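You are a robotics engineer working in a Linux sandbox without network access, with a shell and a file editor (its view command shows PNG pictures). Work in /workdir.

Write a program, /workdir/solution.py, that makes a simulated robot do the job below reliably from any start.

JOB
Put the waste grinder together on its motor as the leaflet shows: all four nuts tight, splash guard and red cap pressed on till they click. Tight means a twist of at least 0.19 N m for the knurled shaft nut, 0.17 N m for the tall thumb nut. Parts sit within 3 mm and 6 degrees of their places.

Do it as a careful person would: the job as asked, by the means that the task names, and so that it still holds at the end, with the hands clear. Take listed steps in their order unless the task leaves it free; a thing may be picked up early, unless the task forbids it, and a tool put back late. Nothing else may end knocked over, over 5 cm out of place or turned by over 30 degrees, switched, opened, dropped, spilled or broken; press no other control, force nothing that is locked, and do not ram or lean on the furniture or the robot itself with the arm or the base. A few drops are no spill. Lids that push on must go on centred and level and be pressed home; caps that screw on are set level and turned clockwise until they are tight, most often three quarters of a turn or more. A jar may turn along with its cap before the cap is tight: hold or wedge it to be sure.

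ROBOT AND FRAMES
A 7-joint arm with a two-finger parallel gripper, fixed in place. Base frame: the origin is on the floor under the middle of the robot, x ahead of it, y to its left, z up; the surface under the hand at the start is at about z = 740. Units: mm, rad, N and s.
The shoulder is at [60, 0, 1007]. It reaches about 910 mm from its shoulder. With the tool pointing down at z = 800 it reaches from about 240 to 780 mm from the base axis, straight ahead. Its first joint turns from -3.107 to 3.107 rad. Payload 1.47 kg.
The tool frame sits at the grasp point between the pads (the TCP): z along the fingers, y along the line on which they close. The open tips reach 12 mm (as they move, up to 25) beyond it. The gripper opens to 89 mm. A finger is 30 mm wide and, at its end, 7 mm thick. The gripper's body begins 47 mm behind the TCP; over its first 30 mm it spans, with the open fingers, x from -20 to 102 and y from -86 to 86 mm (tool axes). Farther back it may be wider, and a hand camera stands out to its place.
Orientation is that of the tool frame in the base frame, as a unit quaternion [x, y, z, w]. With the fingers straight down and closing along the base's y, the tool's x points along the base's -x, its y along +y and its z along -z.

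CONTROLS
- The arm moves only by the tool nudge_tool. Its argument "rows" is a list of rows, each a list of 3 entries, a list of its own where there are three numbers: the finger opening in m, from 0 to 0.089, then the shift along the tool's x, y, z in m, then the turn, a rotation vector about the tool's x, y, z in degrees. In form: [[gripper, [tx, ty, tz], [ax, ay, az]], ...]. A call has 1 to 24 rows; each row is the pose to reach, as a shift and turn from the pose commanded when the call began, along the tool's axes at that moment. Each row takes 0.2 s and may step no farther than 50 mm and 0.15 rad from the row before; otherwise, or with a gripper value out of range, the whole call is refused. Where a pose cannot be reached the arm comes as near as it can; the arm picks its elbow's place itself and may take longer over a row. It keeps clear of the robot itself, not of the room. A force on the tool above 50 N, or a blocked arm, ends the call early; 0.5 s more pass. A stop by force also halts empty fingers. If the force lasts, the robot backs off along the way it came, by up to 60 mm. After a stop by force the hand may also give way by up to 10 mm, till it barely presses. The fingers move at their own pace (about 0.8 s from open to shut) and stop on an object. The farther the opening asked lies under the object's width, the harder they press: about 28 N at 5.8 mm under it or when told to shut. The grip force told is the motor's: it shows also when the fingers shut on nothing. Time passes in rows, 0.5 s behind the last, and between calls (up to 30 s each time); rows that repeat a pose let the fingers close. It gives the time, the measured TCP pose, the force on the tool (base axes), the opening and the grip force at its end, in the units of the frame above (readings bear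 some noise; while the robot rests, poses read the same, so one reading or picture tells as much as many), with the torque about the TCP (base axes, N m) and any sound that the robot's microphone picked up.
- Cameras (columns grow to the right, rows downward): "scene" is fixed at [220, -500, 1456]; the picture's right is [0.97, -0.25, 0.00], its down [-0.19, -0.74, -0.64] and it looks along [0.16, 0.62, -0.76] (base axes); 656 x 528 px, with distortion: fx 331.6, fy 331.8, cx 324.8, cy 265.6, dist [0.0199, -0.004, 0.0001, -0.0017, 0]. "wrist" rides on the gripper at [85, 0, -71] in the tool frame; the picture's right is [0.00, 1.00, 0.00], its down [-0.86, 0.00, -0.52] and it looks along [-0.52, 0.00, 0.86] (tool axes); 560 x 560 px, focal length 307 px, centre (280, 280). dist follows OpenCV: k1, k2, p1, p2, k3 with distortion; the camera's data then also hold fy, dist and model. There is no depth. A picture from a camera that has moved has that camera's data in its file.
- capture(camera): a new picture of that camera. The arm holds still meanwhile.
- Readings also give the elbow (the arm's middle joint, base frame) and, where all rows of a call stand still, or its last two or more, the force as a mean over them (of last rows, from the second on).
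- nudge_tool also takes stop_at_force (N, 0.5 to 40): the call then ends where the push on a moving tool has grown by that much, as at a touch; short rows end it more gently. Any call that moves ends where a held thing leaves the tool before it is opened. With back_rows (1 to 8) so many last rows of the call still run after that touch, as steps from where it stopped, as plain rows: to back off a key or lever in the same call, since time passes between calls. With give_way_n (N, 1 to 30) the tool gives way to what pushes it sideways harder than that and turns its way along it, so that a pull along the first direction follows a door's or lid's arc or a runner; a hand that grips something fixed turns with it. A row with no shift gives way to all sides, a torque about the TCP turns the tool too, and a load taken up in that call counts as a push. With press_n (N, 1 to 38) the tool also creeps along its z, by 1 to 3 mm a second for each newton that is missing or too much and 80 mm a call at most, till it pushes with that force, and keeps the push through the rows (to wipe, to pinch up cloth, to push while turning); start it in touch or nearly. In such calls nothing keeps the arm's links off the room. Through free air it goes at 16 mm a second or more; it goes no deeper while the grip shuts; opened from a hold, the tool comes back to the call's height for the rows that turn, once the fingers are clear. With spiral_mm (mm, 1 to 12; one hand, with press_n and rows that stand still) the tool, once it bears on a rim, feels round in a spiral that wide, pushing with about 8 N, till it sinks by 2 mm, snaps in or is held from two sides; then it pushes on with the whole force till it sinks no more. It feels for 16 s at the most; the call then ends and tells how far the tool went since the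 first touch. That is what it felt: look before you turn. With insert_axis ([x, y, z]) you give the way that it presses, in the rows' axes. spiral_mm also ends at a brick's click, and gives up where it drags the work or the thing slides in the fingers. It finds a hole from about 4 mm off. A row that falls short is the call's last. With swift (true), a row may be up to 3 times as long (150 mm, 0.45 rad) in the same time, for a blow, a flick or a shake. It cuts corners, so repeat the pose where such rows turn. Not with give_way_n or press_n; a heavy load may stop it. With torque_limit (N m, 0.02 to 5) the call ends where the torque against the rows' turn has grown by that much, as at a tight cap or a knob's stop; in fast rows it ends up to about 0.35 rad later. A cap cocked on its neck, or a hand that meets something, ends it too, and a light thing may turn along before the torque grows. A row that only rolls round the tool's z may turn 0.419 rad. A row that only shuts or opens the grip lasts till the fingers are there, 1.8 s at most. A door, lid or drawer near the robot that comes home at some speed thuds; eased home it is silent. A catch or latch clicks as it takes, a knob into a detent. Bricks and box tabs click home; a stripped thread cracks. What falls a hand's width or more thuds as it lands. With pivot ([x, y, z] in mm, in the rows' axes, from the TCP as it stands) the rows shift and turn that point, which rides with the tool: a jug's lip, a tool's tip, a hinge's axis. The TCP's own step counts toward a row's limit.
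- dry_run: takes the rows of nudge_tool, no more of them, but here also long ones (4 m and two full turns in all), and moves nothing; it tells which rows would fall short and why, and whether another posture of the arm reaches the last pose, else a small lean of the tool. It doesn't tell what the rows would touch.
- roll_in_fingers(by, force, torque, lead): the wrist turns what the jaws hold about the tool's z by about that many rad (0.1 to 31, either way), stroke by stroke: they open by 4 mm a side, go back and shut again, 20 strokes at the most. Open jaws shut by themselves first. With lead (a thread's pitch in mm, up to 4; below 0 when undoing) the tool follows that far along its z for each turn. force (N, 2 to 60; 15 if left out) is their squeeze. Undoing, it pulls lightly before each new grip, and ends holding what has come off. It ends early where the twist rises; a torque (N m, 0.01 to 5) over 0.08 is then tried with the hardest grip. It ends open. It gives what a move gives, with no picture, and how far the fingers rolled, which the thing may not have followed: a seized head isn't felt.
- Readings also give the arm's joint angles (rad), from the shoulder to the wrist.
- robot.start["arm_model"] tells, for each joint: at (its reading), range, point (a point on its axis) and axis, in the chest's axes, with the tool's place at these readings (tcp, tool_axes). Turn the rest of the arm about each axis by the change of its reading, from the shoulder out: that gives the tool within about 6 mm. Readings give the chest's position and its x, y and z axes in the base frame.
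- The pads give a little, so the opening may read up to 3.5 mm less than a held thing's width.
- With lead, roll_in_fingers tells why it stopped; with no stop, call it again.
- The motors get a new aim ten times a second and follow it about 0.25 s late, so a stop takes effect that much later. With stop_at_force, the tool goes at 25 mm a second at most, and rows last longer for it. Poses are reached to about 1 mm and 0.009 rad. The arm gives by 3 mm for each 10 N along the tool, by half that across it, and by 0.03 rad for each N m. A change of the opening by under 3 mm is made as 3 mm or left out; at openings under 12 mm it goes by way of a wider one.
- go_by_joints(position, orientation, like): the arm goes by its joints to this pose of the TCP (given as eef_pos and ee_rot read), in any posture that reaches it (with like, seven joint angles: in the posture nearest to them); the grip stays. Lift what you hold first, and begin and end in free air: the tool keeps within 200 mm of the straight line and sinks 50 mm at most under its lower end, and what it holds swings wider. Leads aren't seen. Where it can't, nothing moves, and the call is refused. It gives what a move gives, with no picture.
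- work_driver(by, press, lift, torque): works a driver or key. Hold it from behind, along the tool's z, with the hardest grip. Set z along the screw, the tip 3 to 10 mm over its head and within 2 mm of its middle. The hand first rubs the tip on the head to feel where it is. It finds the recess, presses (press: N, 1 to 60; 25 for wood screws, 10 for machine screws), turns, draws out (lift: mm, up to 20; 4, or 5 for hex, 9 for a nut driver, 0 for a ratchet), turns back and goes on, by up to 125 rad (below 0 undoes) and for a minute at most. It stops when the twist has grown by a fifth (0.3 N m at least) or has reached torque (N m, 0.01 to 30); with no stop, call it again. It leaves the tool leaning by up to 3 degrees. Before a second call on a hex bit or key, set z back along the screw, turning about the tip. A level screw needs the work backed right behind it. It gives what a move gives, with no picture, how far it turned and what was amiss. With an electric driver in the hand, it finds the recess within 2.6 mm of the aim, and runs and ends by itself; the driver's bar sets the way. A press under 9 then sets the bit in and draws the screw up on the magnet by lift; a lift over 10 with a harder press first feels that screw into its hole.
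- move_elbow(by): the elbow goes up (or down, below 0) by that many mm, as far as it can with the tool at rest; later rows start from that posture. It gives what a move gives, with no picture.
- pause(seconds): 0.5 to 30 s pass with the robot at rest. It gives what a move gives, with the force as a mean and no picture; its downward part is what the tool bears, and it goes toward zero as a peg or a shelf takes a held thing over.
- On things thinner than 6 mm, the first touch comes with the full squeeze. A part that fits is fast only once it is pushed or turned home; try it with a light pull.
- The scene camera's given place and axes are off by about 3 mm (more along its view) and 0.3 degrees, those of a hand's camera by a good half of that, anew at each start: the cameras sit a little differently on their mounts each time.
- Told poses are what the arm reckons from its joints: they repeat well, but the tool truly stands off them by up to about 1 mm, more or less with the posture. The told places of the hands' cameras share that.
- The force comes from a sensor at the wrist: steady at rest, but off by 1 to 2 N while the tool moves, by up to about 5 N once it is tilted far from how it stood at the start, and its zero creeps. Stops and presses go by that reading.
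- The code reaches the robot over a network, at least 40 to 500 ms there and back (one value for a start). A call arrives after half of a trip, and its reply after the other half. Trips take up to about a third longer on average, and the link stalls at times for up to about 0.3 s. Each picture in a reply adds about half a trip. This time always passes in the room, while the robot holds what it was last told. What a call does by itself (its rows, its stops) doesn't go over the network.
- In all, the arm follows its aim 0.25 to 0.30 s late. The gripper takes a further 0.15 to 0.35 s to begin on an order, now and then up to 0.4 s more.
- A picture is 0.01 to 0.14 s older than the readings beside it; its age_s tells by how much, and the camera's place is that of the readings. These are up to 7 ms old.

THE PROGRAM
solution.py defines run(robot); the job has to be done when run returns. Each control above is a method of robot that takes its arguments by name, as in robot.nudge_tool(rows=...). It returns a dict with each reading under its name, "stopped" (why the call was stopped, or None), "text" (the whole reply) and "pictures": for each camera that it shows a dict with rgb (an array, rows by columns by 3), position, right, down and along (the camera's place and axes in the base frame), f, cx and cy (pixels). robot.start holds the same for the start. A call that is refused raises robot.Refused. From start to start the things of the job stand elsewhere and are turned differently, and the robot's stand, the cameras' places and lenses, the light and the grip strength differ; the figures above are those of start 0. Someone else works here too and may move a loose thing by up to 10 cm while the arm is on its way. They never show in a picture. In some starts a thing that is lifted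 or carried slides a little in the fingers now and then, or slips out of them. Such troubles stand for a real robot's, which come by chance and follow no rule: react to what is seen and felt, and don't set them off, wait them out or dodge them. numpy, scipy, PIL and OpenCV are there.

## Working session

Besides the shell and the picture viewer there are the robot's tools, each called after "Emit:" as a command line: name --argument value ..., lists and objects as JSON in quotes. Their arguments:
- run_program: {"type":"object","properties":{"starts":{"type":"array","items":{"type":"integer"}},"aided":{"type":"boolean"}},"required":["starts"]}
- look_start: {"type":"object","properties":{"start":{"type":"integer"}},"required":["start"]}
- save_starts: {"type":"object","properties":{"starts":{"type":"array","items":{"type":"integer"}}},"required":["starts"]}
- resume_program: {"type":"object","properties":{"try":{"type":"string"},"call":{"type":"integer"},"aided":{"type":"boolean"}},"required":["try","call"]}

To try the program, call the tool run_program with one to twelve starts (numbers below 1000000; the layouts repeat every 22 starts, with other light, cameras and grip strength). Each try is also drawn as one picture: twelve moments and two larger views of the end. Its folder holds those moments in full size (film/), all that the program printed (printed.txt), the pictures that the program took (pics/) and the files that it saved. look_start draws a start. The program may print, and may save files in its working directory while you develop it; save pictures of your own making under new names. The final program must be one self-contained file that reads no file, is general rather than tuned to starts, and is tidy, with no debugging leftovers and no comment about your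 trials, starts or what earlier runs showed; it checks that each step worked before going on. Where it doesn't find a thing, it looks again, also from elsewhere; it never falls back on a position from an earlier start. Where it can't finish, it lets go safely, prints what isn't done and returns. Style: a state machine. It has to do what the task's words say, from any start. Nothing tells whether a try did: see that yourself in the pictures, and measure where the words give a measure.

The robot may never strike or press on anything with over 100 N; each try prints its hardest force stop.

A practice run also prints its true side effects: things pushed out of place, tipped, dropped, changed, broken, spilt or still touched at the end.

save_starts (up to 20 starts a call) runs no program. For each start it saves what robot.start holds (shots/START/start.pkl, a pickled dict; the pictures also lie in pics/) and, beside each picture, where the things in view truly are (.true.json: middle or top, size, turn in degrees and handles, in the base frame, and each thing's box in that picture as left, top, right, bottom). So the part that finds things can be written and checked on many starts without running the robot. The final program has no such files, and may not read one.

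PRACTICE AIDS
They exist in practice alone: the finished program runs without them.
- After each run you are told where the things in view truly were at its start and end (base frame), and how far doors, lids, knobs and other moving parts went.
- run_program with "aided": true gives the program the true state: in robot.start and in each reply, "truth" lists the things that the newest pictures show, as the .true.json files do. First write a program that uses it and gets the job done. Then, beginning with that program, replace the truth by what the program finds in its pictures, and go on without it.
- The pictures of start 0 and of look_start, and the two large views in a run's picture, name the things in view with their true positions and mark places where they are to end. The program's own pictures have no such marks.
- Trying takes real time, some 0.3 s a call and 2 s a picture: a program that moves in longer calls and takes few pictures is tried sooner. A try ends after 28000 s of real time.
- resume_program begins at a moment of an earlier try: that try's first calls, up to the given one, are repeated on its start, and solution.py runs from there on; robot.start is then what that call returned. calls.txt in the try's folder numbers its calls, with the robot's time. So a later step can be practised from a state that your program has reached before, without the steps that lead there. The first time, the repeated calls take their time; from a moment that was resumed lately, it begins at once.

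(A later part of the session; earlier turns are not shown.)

View /workdir/tmp/m_wrist0.png

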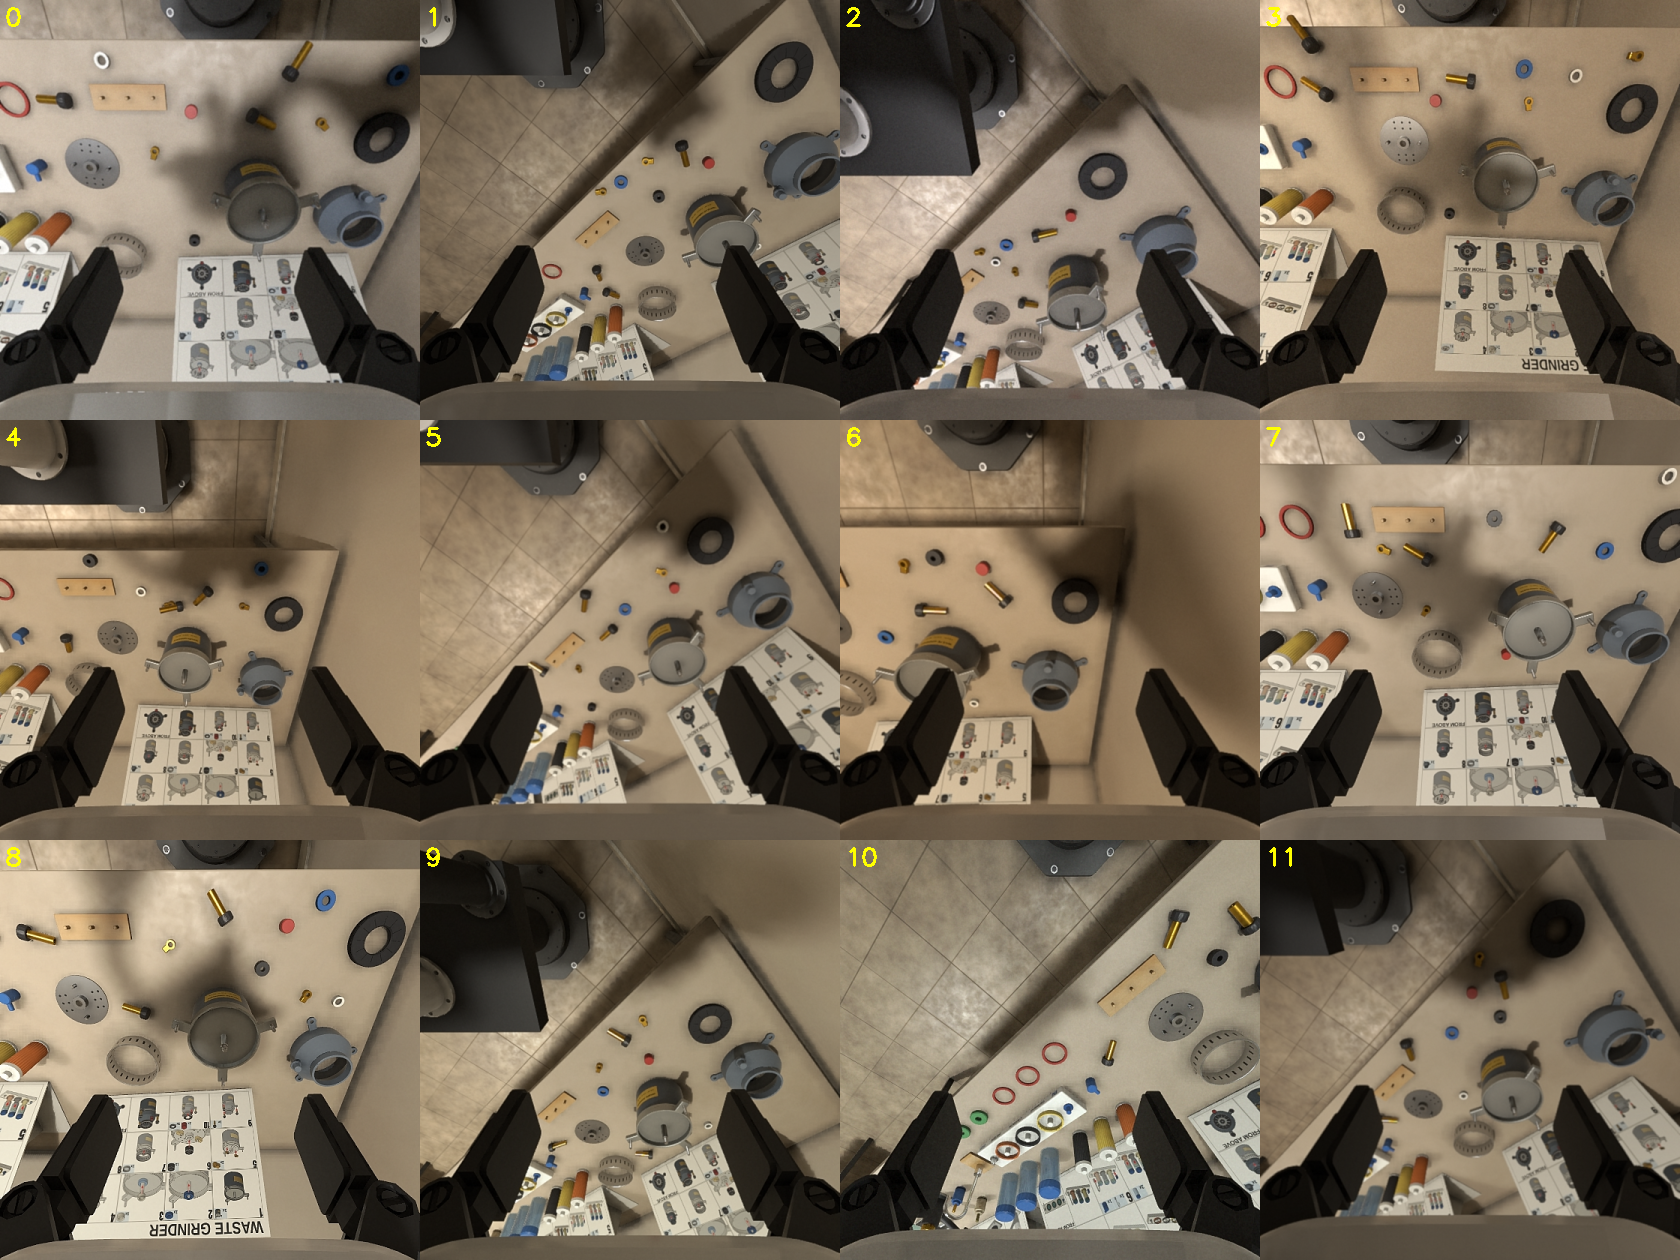

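View /workdir/tmp/m_scene0.png

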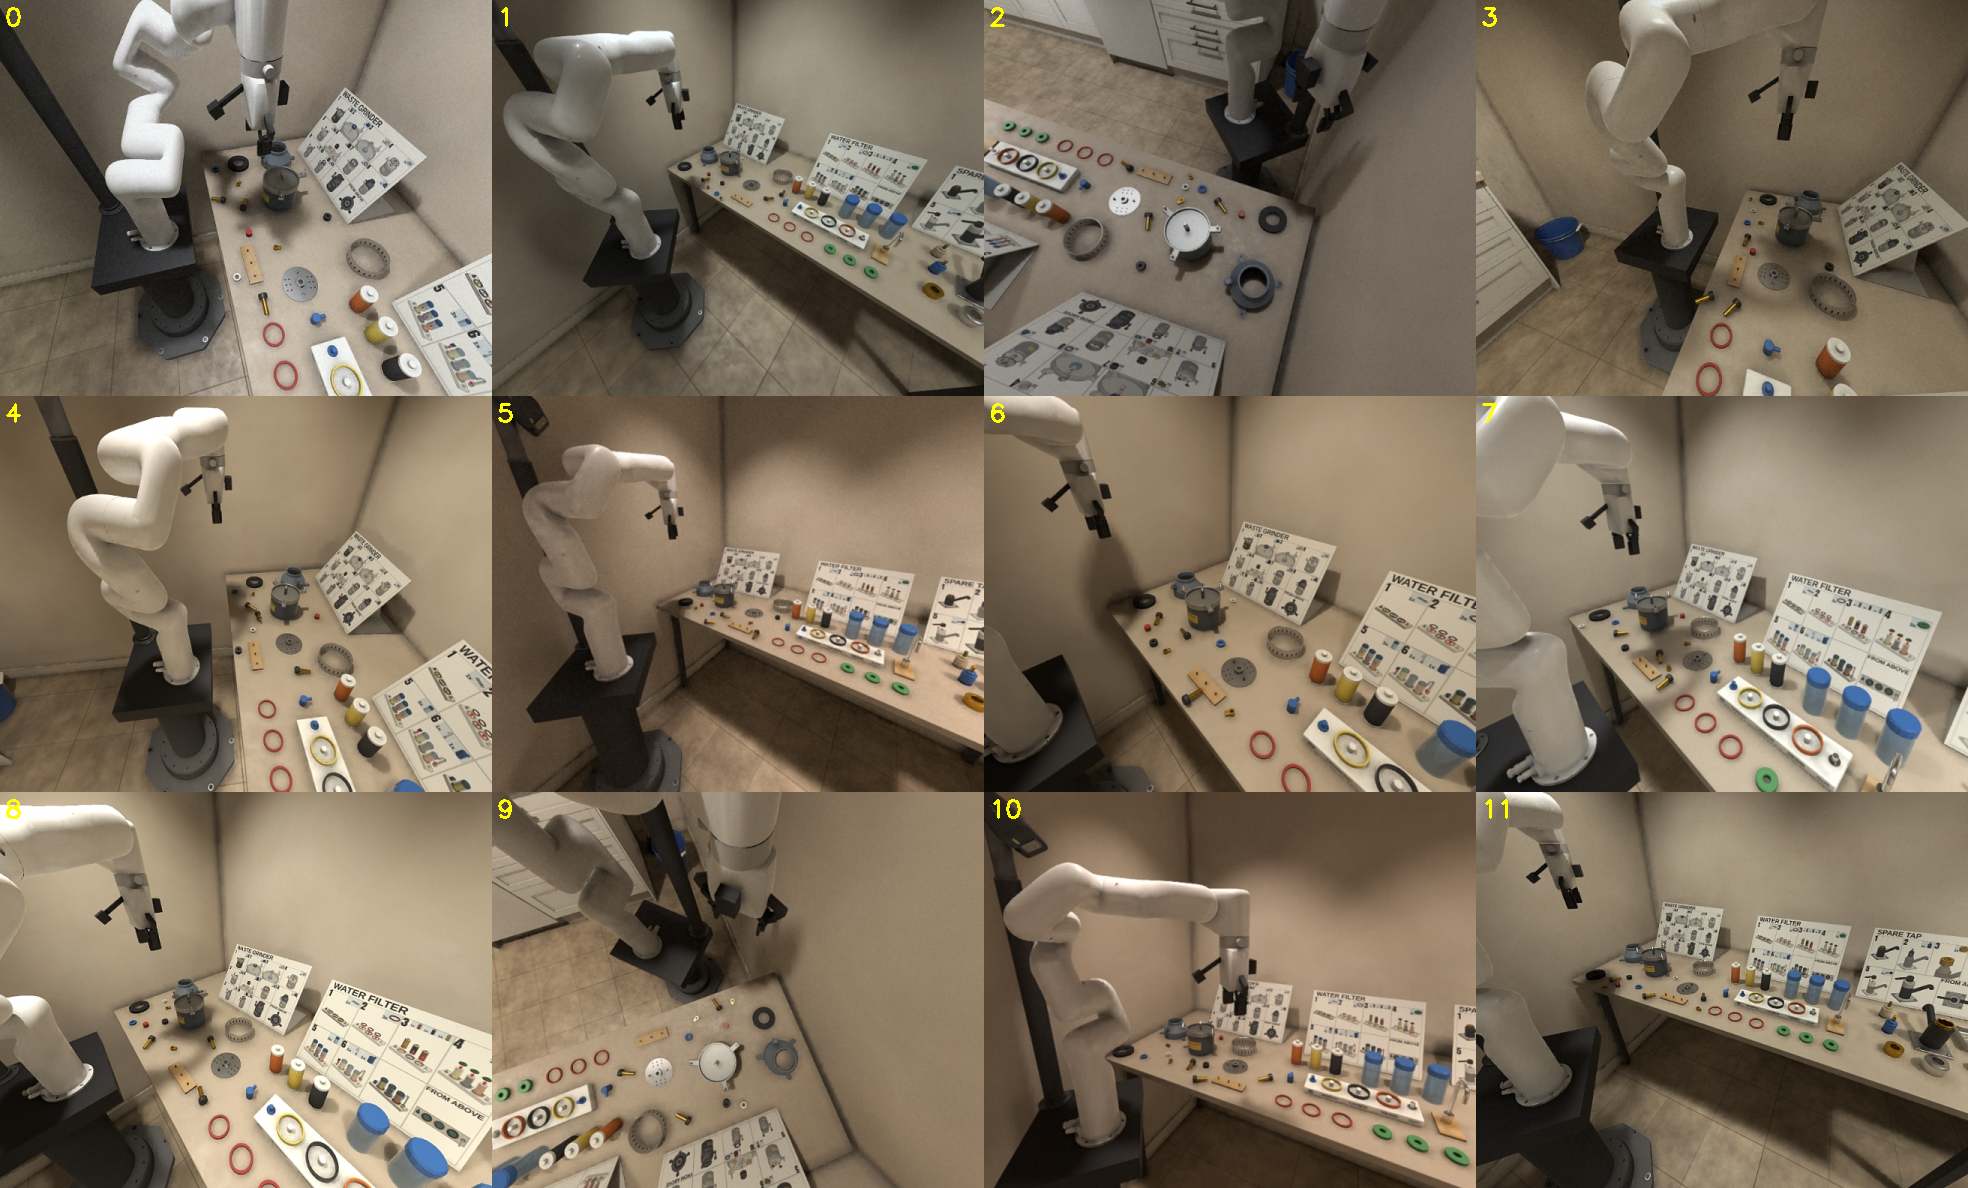

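```bash
cd /workdir; mkdir -p dev; cat > dev/base.py <<'E'
import math, pickle, os, time
import numpy as np, cv2
from scipy.spatial.transform import Rotation as Rot

def rz(a): return Rot.from_rotvec([0,0,a]).as_matrix()
DOWN=np.diag([-1.,1.,-1.])
def down(yaw, pitch=0.0):
    """yaw: heading of camera look; pitch>0 lifts the fingers toward the heading"""
    return rz(yaw)@Rot.from_rotvec([0,-pitch,0]).as_matrix()@DOWN
CAM_T=np.array([85.,0,-71])
class Arm:
    def __init__(s,robot):
        s.r=robot; s.last=robot.start
        s.p=np.array(s.last['eef_pos'],float); s.R=Rot.from_quat(s.last['ee_rot']).as_matrix()
        s.g=min(89,s.last['opening']); s.n=0
    def meas(s):
        return np.array(s.last['eef_pos'],float),Rot.from_quat(s.last['ee_rot']).as_matrix()
    def rows(s,poses,**kw):
        rows=[]
        for g,p,R in poses:
            rows.append([g/1000,list(map(float,s.R.T@(p-s.p)/1000)),list(map(float,np.degrees(Rot.from_matrix(s.R.T@R).as_rotvec())))])
        s.last=s.r.nudge_tool(rows=rows,**kw)
        s.g=poses[-1][0]
        if s.last['stopped'] or 'press_n' in kw: s.p,s.R=s.meas()
        else: s.p,s.R=np.array(poses[-1][1],float),poses[-1][2]
        return s.last
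    def go(s,p=None,R=None,g=None,step=40,astep=0.13,hold=0,**kw):
        p=s.p if p is None else np.array(p,float); R=s.R if R is None else R; g=s.g if g is None else g
        rv=Rot.from_matrix(s.R.T@R).as_rotvec()
        n=max(1,math.ceil(np.linalg.norm(p-s.p)/step),math.ceil(np.linalg.norm(rv)/astep))
        p0,R0=s.p.copy(),s.R.copy()
        P=[(g,p0+(p-p0)*k/n,R0@Rot.from_rotvec(rv*k/n).as_matrix()) for k in range(1,n+1)]+[(g,p,R)]*hold
        for i in range(0,len(P),24):
            r=s.rows(P[i:i+24],**kw)
            if r['stopped']: print('STOP',r['stopped']); break
        return r
    def snap(s,name,cam='wrist'):
        r=s.r.capture(camera=cam)
        pic=r['pictures'][cam]
        pickle.dump(r,open(name+'.pkl','wb'))
        return pic
    def look(s,target,yaw,elev,dist,name=None):
        """camera looks at target from dist, view elev below horizontal"""
        R=down(yaw,math.radians(90-31.3-elev))
        al=R@np.array([-0.5192,0,0.8547])
        p=np.array(target)-al*dist-R@CAM_T
        s.go(p,R)
        print('look',name,np.round(p),s.last['eef_pos'],s.last['joint angles'])
        if name: return s.snap(name)
def tr(robot,name):
    return [t for t in robot.start['truth'] if t['name']==name]
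E
cat > dev/e1.py <<'E'
def run(robot):
    a=Arm(robot)
    print(robot.start.keys()); print(robot.start['truth'])
    r=a.go([400,60,1100]); print(r['text'], r.keys())
    a.look([780,130,860],0,35,330,'leaf0')
    a.look([780,50,920],0,35,230,'leaf1')
    a.look([780,200,920],0,35,230,'leaf2')
    a.go([500,100,1100],down(0))
    a.look([507,50,860],0,75,200,'motor0')
    print(a.last['text'])
    a.snap('sc','scene')
E
cat dev/base.py dev/e1.py > solution.py
```

```text
(no output)
```

Emit:
run_program --starts '[0]' --aided true

```text
start 0: the program ran to its end; ended at 10 s after 11 calls; force stops 0; side effects: none; picture: runs/004_start0/film.png
truly, at the start (base frame, mm): shaft seal middle [294.0, 265.0, 744.0], turned -108.0 degrees; shaft spacer middle [276.0, -207.0, 745.0], turned -5.0 degrees; spinning plate middle [449.0, -269.0, 748.0], turned 83.0 degrees; swivel lug middle [370.0, 162.0, 746.0], turned 48.0 degrees; swivel lug middle [423.0, -143.0, 746.0], turned -17.0 degrees; grind ring middle [672.0, -250.0, 760.0], turned 107.0 degrees; grinder hopper middle [560.0, 254.0, 781.0], turned -87.0 degrees; knurled shaft nut middle [632.0, -73.0, 748.0], turned 90.0 degrees; tall thumb nut middle [276.0, 98.0, 750.0], turned -141.0 degrees; tall thumb nut middle [332.0, -300.0, 751.0], turned -174.0 degrees; tall thumb nut middle [363.0, 53.0, 751.0], turned 147.0 degrees; splash guard middle [395.0, 275.0, 748.0], turned 111.0 degrees; inlet cap middle [349.0, -70.0, 749.0], turned 41.0 degrees; grinder motor middle [507.0, 50.0, 814.0], turned -90.0 degrees; nut holder middle [328.0, -175.0, 751.0], turned -90.0 degrees
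truly, at the end (base frame, mm): shaft seal middle [294.0, 265.0, 744.0], turned -108.0 degrees; shaft spacer middle [276.0, -207.0, 745.0], turned -5.0 degrees; spinning plate middle [449.0, -269.0, 748.0], turned 83.0 degrees; swivel lug middle [370.0, 162.0, 746.0], turned 48.0 degrees; swivel lug middle [423.0, -143.0, 746.0], turned -17.0 degrees; grind ring middle [672.0, -250.0, 760.0], turned 107.0 degrees; grinder hopper middle [560.0, 254.0, 781.0], turned -87.0 degrees; knurled shaft nut middle [632.0, -73.0, 748.0], turned 90.0 degrees; tall thumb nut middle [276.0, 98.0, 750.0], turned -141.0 degrees; tall thumb nut middle [332.0, -300.0, 751.0], turned -174.0 degrees; tall thumb nut middle [363.0, 53.0, 751.0], turned 147.0 degrees; splash guard middle [395.0, 275.0, 748.0], turned 111.0 degrees; inlet cap middle [349.0, -70.0, 749.0], turned 41.0 degrees; grinder motor middle [507.0, 50.0, 814.0], turned -90.0 degrees; leaflet middle [776.0, 97.0, 873.0], turned -88.0 degrees; nut holder middle [328.0, -175.0, 751.0], turned -90.0 degrees
': [740.0, 756.0]}, {'name': 'tall thumb nut', 'centre': [276.0, 98.0, 750.0], 'size': [25.0, 25.0, 54.0], 'yaw': -141.0, 'tilt': 82, 'foot_top_z': [730.0, 770.0]}, {'name': 'tall thumb nut', 'centre': [332.0, -300.0, 751.0], 'size': [25.0, 25.0, 54.0], 'yaw': -174.0, 'tilt': 82, 'foot_top_z': [729.0, 772.0]}, {'name': 'tall thumb nut', 'centre': [363.0, 53.0, 751.0], 'size': [25.0, 25.0, 54.0], 'yaw': 147.0, 'tilt': 82, 'foot_top_z': [729.0, 772.0]}, {'name': 'splash guard', 'centre': [395.0, 275.0, 748.0], 'size': [90.0, 90.0, 15.0], 'yaw': 111.0, 'tilt': 0, 'foot_top_z': [740.0, 755.0]}, {'name': 'inlet cap', 'centre': [349.0, -70.0, 749.0], 'size': [22.0, 22.0, 19.0], 'yaw': 41.0, 'tilt': 0, 'foot_top_z': [740.0, 759.0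]}, {'name': 'grinder motor', 'centre': [507.0, 50.0, 814.0], 'size': [177.0, 153.0, 149.0], 'yaw': -90.0, 'tilt': 0, 'foot_top_z': [740.0, 889.0]}, {'name': 'nut holder', 'centre': [328.0, -175.0, 751.0], 'size': [124.0, 40.0, 22.0], 'yaw': -90.0, 'tilt': 0, 'foot_top_z': [740.0, 762.0]}]
t: 1.2
eef_pos: [399.8, 60.4, 1099.8]
ee_rot: [0.0, 1.0, -0.002, 0.0]
contact_force: [0.3, 0.2, 0.0]
moment: [-0.02, 0.03, 0.0]
opening: 88.8
grasp_force: 0.1
joint angles: [-1.728, -1.347, 0.737, 1.963, 0.935, 2.19, 2.281]
elbow: [138.0, 268.0, 1110.1]
joints allow a turn about the tool's z of: [1.047, -6.283]
chest position: [0.1, 0.1, 1007.1]
chest axes: [[1.0, 0.0, 0.0], [0.0, 1.0, 0.0], [0.0, 0.0, 1.0]] dict_keys(['stopped', 'text', 't', 'eef_pos', 'ee_rot', 'contact_force', 'moment', 'opening', 'grasp_force', 'joint angles', 'elbow', "joints allow a turn about the tool's z of", 'chest position', 'chest axes', 'truth', 'pictures'])
look leaf0 [ 616.  130. 1019.] [616.1, 129.5, 1018.6] [-1.824, -1.564, 1.021, 1.876, 1.614, 1.745, 2.615]
look leaf1 [ 698.   50. 1021.] [698.0, 50.2, 1021.3] [-2.14, -1.459, 1.11, 1.604, 1.679, 1.691, 2.552]
look leaf2 [ 698.  200. 1021.] [698.1, 199.5, 1021.0] [-2.0, -1.496, 1.079, 1.445, 1.679, 1.672, 2.857]
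look motor0 [517.  50. 961.] [516.3, 49.3, 960.4] [-2.063, -1.422, 1.166, 1.66, 1.164, 2.175, 2.388]
t: 9.7
eef_pos: [516.3, 49.3, 960.4]
ee_rot: [-0.002, 0.99, 0.0, -0.143]
contact_force: [0.1, -0.2, -0.1]
moment: [0.01, 0.02, -0.02]
opening: 88.8
grasp_force: 0.1
joint angles: [-2.063, -1.422, 1.166, 1.66, 1.164, 2.175, 2.388]
elbow: [238.2, 230.1, 1071.1]
joints allow a turn about the tool's z of: [0.698, -6.109]
chest position: [0.1, 0.1, 1007.1]
chest axes: [[1.0, 0.0, 0.0], [0.0, 1.0, 0.0], [0.0, 0.0, 1.0]]
```

```bash
cd /workdir; ls -R runs/004_start0 | head -60; cat runs/004_start0/calls.txt | cut -c1-200; cat > tmp/sh.py <<'E'
import sys,pickle,cv2,numpy as np
# usage: sh.py out scale cols files...
out,sc,cols=sys.argv[1],float(sys.argv[2]),int(sys.argv[3])
ims=[]
for f in sys.argv[4:]:
    crop=None
    if ':' in f: f,c=f.split(':'); crop=list(map(int,c.split(',')))
    if f.endswith('pkl'):
        r=pickle.load(open(f,'rb')); im=list(r['pictures'].values())[0]['rgb'][...,::-1]
    else: im=cv2.imread(f)
    if crop: im=im[crop[1]:crop[3],crop[0]:crop[2]]
    im=cv2.resize(np.ascontiguousarray(im),None,fx=sc,fy=sc,interpolation=cv2.INTER_CUBIC if sc>1 else cv2.INTER_AREA)
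    cv2.putText(im,f.split('/')[-1][:-4],(3,14),0,.5,(0,255,255),1)
    ims.append(im)
h=max(i.shape[0] for i in ims);w=max(i.shape[1] for i in ims)
ims=[cv2.copyMakeBorder(i,0,h-i.shape[0],0,w-i.shape[1],0) for i in ims]
while len(ims)%cols: ims.append(ims[0]*0)
cv2.imwrite(out,np.vstack([np.hstack(ims[i:i+cols]) for i in range(0,len(ims),cols)]))
E
python3 tmp/sh.py tmp/a.png 1.4 2 runs/004_start0/{leaf0,leaf1,leaf2,motor0}.pkl
```

```text
runs/004_start0:
calls.txt
film
film.png
leaf0.pkl
leaf1.pkl
leaf2.pkl
motor0.pkl
pics
printed.txt
sc.pkl
solution.py

runs/004_start0/film:
00_0s.png
01_0s.png
02_6s.png
03_6s.png
04_6s.png
05_6s.png
06_10s.png
07_10s.png
08_10s.png
09_10s.png
10_10s.png
11_10s.png

runs/004_start0/pics:
000_scene.json
000_scene.png
000_wrist.json
000_wrist.png
003_wrist.json
003_wrist.png
005_wrist.json
005_wrist.png
008_wrist.json
008_wrist.png
011_wrist.json
011_wrist.png
012_scene.json
012_scene.png
1 1.2 s nudge_tool
2 3.3 s nudge_tool
3 3.4 s capture
4 4.6 s nudge_tool
5 4.7 s capture
6 6.2 s nudge_tool
7 6.3 s capture
8 8.2 s nudge_tool
9 9.7 s nudge_tool
10 9.7 s capture
11 9.9 s capture
```

View /workdir/tmp/a.png

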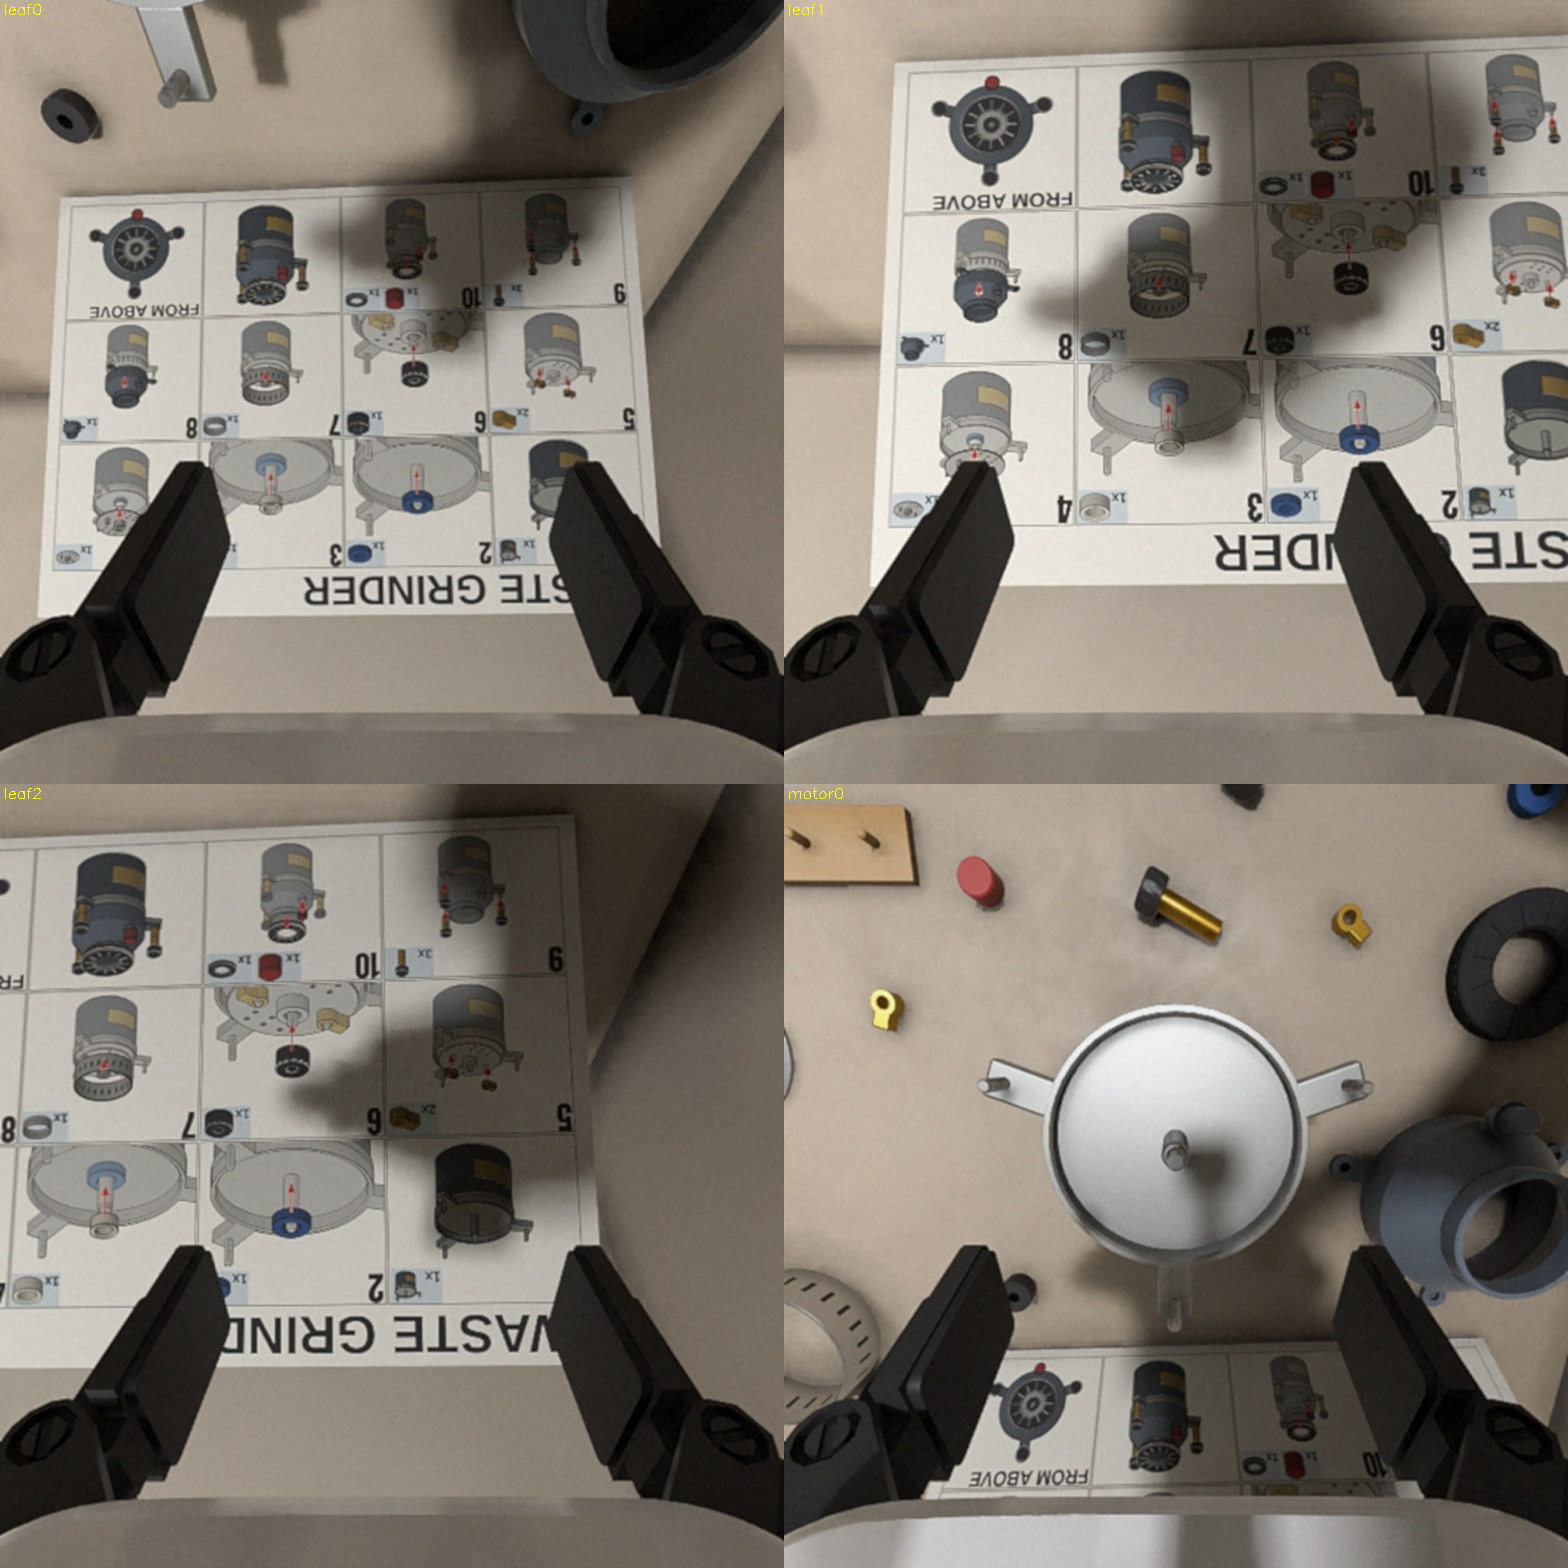

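```bash
cd /workdir; cat > tmp/g.py <<'E'
import pickle,numpy as np
def L(f):
    r=pickle.load(open(f,'rb')); return list(r['pictures'].values())[0]
def ray(p,u,v):
    d=p['along']+p['right']*(u-p['cx'])/p['f']+p['down']*(v-p['cy'])/p['f']; return d/np.linalg.norm(d)
def tri(obs):
    A=np.zeros((3,3));b=np.zeros(3)
    for p,u,v in obs:
        d=ray(p,u,v);M=np.eye(3)-np.outer(d,d);A+=M;b+=M@p['position']
    return np.linalg.solve(A,b)
def onz(p,u,v,z):
    d=ray(p,u,v); return p['position']+d*(z-p['position'][2])/d[2]
def proj(p,X):
    D=np.asarray(X,float)-p['position']; z=D@p['along']
    return np.stack([p['cx']+p['f']*(D@p['right'])/z,p['cy']+p['f']*(D@p['down'])/z],-1)
E
cd tmp; python3 -c "
from g import *
a,b,c=[L(f'../runs/004_start0/leaf{i}.pkl') for i in range(3)]
print(tri([(a,61/1.4,198/1.4),(b,(895-784)/1.4,63/1.4)]))
print(tri([(a,631/1.4,177/1.4),(c,575/1.4,(815-784)/1.4)]))
print(tri([(a,38/1.4,617/1.4),(b,(870-784)/1.4,588/1.4)]))
print(pickle.load(open('../runs/004_start0/leaf0.pkl','rb'))['truth'])
"
```

```text
[ 687.3013096  -117.72737734  744.24671895]
[674.1726858  303.75842701 742.00530404]
[ 843.74037236 -117.28389431 1003.4599812 ]
[{'name': 'shaft seal', 'centre': [294.0, 265.0, 744.0], 'size': [30.0, 30.0, 9.0], 'yaw': -108.0, 'tilt': 0, 'foot_top_z': [740.0, 749.0]}, {'name': 'shaft spacer', 'centre': [276.0, -207.0, 745.0], 'size': [22.0, 22.0, 10.0], 'yaw': -5.0, 'tilt': 0, 'foot_top_z': [740.0, 750.0]}, {'name': 'spinning plate', 'centre': [449.0, -269.0, 748.0], 'size': [104.0, 104.0, 17.0], 'yaw': 83.0, 'tilt': 0, 'foot_top_z': [740.0, 757.0]}, {'name': 'swivel lug', 'centre': [370.0, 162.0, 746.0], 'size': [25.0, 16.0, 11.0], 'yaw': 48.0, 'tilt': 0, 'foot_top_z': [740.0, 751.0]}, {'name': 'swivel lug', 'centre': [423.0, -143.0,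 746.0], 'size': [25.0, 16.0, 11.0], 'yaw': -17.0, 'tilt': 0, 'foot_top_z': [740.0, 751.0]}, {'name': 'grind ring', 'centre': [672.0, -250.0, 760.0], 'size': [114.0, 114.0, 40.0], 'yaw': 107.0, 'tilt': 0, 'foot_top_z': [740.0, 780.0]}, {'name': 'grinder hopper', 'centre': [560.0, 254.0, 781.0], 'size': [173.0, 168.0, 82.0], 'yaw': -87.0, 'tilt': 0, 'foot_top_z': [740.0, 822.0]}, {'name': 'knurled shaft nut', 'centre': [632.0, -73.0, 748.0], 'size': [26.0, 26.0, 16.0], 'yaw': 90.0, 'tilt': 0, 'foot_top_z': [740.0, 756.0]}, {'name': 'tall thumb nut', 'centre': [276.0, 98.0, 750.0], 'size': [25.0, 25.0, 54.0], 'yaw': -141.0, 'tilt': 82, 'foot_top_z': [730.0, 770.0]}, {'name': 'tall thumb nut', 'centre': [332.0, -300.0, 751.0], 'size': [25.0, 25.0, 54.0], 'yaw': -174.0, 'tilt': 82, 'foot_top_z': [729.0, 772.0]}, {'name': 'tall thumb nut', 'centre': [363.0, 53.0, 751.0], 'size': [25.0, 25.0, 54.0], 'yaw': 147.0, 'tilt': 82, 'foot_top_z': [729.0, 772.0]}, {'name': 'splash guard', 'centre': [395.0, 275.0, 748.0], 'size': [90.0, 90.0, 15.0], 'yaw': 111.0, 'tilt': 0, 'foot_top_z': [740.0, 755.0]}, {'name': 'inlet cap', 'centre': [349.0, -70.0, 749.0], 'size': [22.0, 22.0, 19.0], 'yaw': 41.0, 'tilt': 0, 'foot_top_z': [740.0, 759.0]}, {'name': 'leaflet', 'centre': [776.0, 97.0, 873.0], 'size': [420.0, 193.0, 265.0], 'yaw': -88.0, 'tilt': 0, 'foot_top_z': [740.0, 1005.0]}, {'name': 'grinder motor', 'centre': [507.0, 50.0, 814.0], 'size': [177.0, 153.0, 149.0], 'yaw': -90.0, 'tilt': 0, 'foot_top_z': [740.0, 889.0]}]
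```

```bash
cd /workdir; cat > dev/e1.py <<'E'
def run(robot):
    a=Arm(robot)
    a.go([450,60,1100])
    B=np.array([681,93,743.]);U=np.array([163,4,260.]);Y=np.array([-0.03,1,0])
    k=0
    for v in (0.85,0.58,0.30):
        for y in (110,-100):
            a.look(B+U*v+Y*y,0.03,33,150,f'leaf{k}');k+=1
    a.go([550,0,1100],down(0))
    for n,t,yaw,el,d in [('motA',[507,50,870],0,58.7,150),('motB',[507,50,870],0,35,150),('motC',[507,50,870],0,90,150),
        ('hopA',[560,254,800],0.3,58.7,170),('hopB',[560,254,800],0.3,90,170),('hopC',[560,254,780],0.6,40,190),
        ('guard',[395,275,750],0.3,58.7,140),('seal',[294,265,745],0.3,70,140),('lug',[370,162,745],0.3,70,140),
        ('nut',[363,53,750],0,70,140),('cap',[349,-70,750],0,58.7,140),('holder',[328,-175,750],0,58.7,150),('plate',[449,-269,750],0,58.7,140),('plateB',[449,-269,750],0,90,140),
        ('ring',[672,-250,760],0,58.7,170),('kn',[632,-73,750],-0.5,58.7,140)]:
        a.go([a.p[0],a.p[1],max(a.p[2],960)])
        a.look(np.array(t)+[0,0,max(0,960-t[2]-40)],yaw,el,d)
        a.look(t,yaw,el,d,n)
    a.go([a.p[0],a.p[1],1000])
E
cat dev/base.py dev/e1.py > solution.py
```

```text
(no output)
```

Emit:
run_program --starts '[0]' --aided true

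```text
start 0: the program ran to its end; ended at 95 s after 79 calls; force stops 0; side effects: none; picture: runs/005_start0/film.png
truly, at the start (base frame, mm): shaft seal middle [294.0, 265.0, 744.0], turned -108.0 degrees; shaft spacer middle [276.0, -207.0, 745.0], turned -5.0 degrees; spinning plate middle [449.0, -269.0, 748.0], turned 83.0 degrees; swivel lug middle [370.0, 162.0, 746.0], turned 48.0 degrees; swivel lug middle [423.0, -143.0, 746.0], turned -17.0 degrees; grind ring middle [672.0, -250.0, 760.0], turned 107.0 degrees; grinder hopper middle [560.0, 254.0, 781.0], turned -87.0 degrees; knurled shaft nut middle [632.0, -73.0, 748.0], turned 90.0 degrees; tall thumb nut middle [276.0, 98.0, 750.0], turned -141.0 degrees; tall thumb nut middle [332.0, -300.0, 751.0], turned -174.0 degrees; tall thumb nut middle [363.0, 53.0, 751.0], turned 147.0 degrees; splash guard middle [395.0, 275.0, 748.0], turned 111.0 degrees; inlet cap middle [349.0, -70.0, 749.0], turned 41.0 degrees; grinder motor middle [507.0, 50.0, 814.0], turned -90.0 degrees; nut holder middle [328.0, -175.0, 751.0], turned -90.0 degrees
truly, at the end (base frame, mm): shaft seal middle [294.0, 265.0, 744.0], turned -108.0 degrees; shaft spacer middle [276.0, -207.0, 745.0], turned -5.0 degrees; spinning plate middle [544.0, -269.0, 748.0], turned 84.0 degrees; swivel lug middle [370.0, 162.0, 746.0], turned 48.0 degrees; swivel lug middle [423.0, -143.0, 746.0], turned -17.0 degrees; grind ring middle [672.0, -250.0, 760.0], turned 107.0 degrees; grinder hopper middle [560.0, 254.0, 781.0], turned -87.0 degrees; knurled shaft nut middle [632.0, -73.0, 748.0], turned 90.0 degrees; tall thumb nut middle [276.0, 98.0, 750.0], turned -141.0 degrees; tall thumb nut middle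 [332.0, -300.0, 751.0], turned -174.0 degrees; tall thumb nut middle [363.0, 53.0, 751.0], turned 147.0 degrees; splash guard middle [395.0, 275.0, 748.0], turned 111.0 degrees; inlet cap middle [349.0, -70.0, 749.0], turned 41.0 degrees; leaflet middle [776.0, 97.0, 873.0], turned -88.0 degrees; grinder motor middle [507.0, 50.0, 814.0], turned -90.0 degrees; resin cartridge middle [573.0, -365.0, 795.0], turned -90.0 degrees
319, -1.499, 1.11, 2.25, 1.616, 1.604, 2.1]
look hopC [525. 230. 862.] [532.5, 232.3, 843.7] [-1.3, -1.628, 1.449, 2.307, 1.927, 1.431, 2.063]
look None [407. 279. 969.] [399.6, 276.0, 933.4] [-1.087, -1.581, 1.121, 2.243, 1.374, 1.785, 2.628]
STOP stopped in row 3: the arm was blocked (forearm on something outside); the commanded pose is now the measured one
look guard [407. 279. 799.] [404.1, 276.4, 903.3] [-1.075, -1.602, 1.194, 2.271, 1.431, 1.744, 2.632]
STOP stopped in row 2: the arm was blocked (forearm on something outside); the commanded pose is now the measured one
look None [315. 271. 965.] [314.9, 270.9, 964.5] [-1.082, -1.414, 1.073, 2.093, 1.07, 2.082, 2.662]
STOP stopped in row 4: the arm was blocked; the commanded pose is now the measured one
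look seal [315. 271. 790.] [314.2, 272.1, 906.5] [-1.04, -1.492, 1.182, 2.192, 1.175, 2.012, 2.662]
look None [391. 168. 965.] [391.0, 168.1, 965.0] [-1.349, -1.304, 1.129, 2.082, 0.969, 1.958, 2.391]
look lug [391. 168. 790.] [389.4, 168.5, 790.2] [-1.285, -1.494, 1.497, 2.297, 1.323, 1.724, 2.386]
look None [385.  53. 965.] [384.9, 52.0, 965.2] [-1.522, -1.283, 1.073, 2.227, 0.888, 1.911, 2.368]
look nut [385.  53. 795.] [383.9, 52.8, 794.9] [-1.475, -1.435, 1.48, 2.447, 1.272, 1.67, 2.354]
look None [361. -70. 969.] [361.7, -70.1, 968.5] [-1.618, -1.234, 0.942, 2.454, 0.871, 1.672, 2.068]
look cap [361. -70. 799.] [359.7, -70.2, 798.0] [-1.606, -1.29, 1.445, 2.688, 1.328, 1.375, 2.0]
look None [ 335. -175.  977.] [334.9, -174.9, 977.0] [-1.88, -1.051, 0.946, 2.407, 0.777, 1.548, 1.838]
look holder [ 335. -175.  807.] [334.2, -174.4, 806.6] [-1.953, -1.018, 1.44, 2.644, 1.173, 1.154, 1.738]
look None [ 461. -269.  969.] [462.1, -269.1, 967.5] [-2.423, -0.833, 1.442, 1.911, 0.827, 1.443, 1.955]
look plate [ 461. -269.  799.] [461.0, -269.7, 798.2] [-2.539, -0.967, 1.791, 2.091, 1.1, 1.121, 1.836]
look None [ 485. -269.  955.] [485.1, -269.2, 954.3] [-2.829, -1.045, 1.742, 1.288, 0.564, 1.887, 2.142]
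look plateB [ 485. -269.  785.] [483.5, -269.8, 783.3] [-2.8, -1.264, 1.881, 1.482, 0.756, 1.602, 2.155]
look None [ 669. -250.  994.] [668.8, -249.9, 992.3] [-3.056, -1.038, 1.854, 0.841, 0.99, 1.738, 2.414]
look ring [ 669. -250.  834.] [668.0, -250.8, 832.8] [-2.897, -1.178, 1.932, 1.211, 1.068, 1.403, 2.292]
look None [643. -79. 969.] [642.4, -80.1, 967.3] [-2.393, -0.974, 1.653, 1.44, 0.969, 1.58, 2.974]
look kn [643. -79. 799.] [641.9, -79.5, 797.7] [-2.379, -1.171, 1.84, 1.632, 1.173, 1.304, 2.878]
```

```bash
cd /workdir; cat > tmp/leaf.py <<'E'
from g import *
import cv2
B=np.array([681,93,743.]);U=np.array([163,4,260.]);Y=np.array([-0.03,1,0]);Un=U/np.linalg.norm(U)
s=4
yy,vv=np.meshgrid(210-np.arange(420*s)/s,280-np.arange(280*s)/s)
X=B+yy[...,None]*Y+vv[...,None]*Un
best=np.full(yy.shape,1e9);out=np.zeros(yy.shape+(3,),np.uint8)
for k in range(6):
    p=L(f'../runs/005_start0/leaf{k}.pkl'); uv=proj(p,X).astype(np.float32)
    im=cv2.remap(p['rgb'],uv[...,0],uv[...,1],cv2.INTER_CUBIC)
    c=np.hypot((uv[...,0]-280)/1.6,(uv[...,1]-215))+1e4*((uv[...,1]>325)|(uv[...,1]<1)|(uv[...,0]<1)|(uv[...,0]>558))
    m=c<best;out[m]=im[m];best[m]=c[m]
g=out.astype(np.float32); bg=cv2.GaussianBlur(cv2.dilate(g.max(2),np.ones((91,91))),(0,0),30)
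cv2.imwrite('a.png',np.clip(g/bg[...,None]*255,0,255)[...,::-1])
E
cd tmp; python3 leaf.py; cd ..;  python3 tmp/sh.py tmp/b.png 1 3 runs/005_start0/{motA,motB,motC,hopA,hopB,hopC,lug,nut,cap}.pkl
```

```text
[ WARN:0@0.864] global loadsave.cpp:1063 imwrite_ Unsupported depth image for selected encoder is fallbacked to CV_8U.
```

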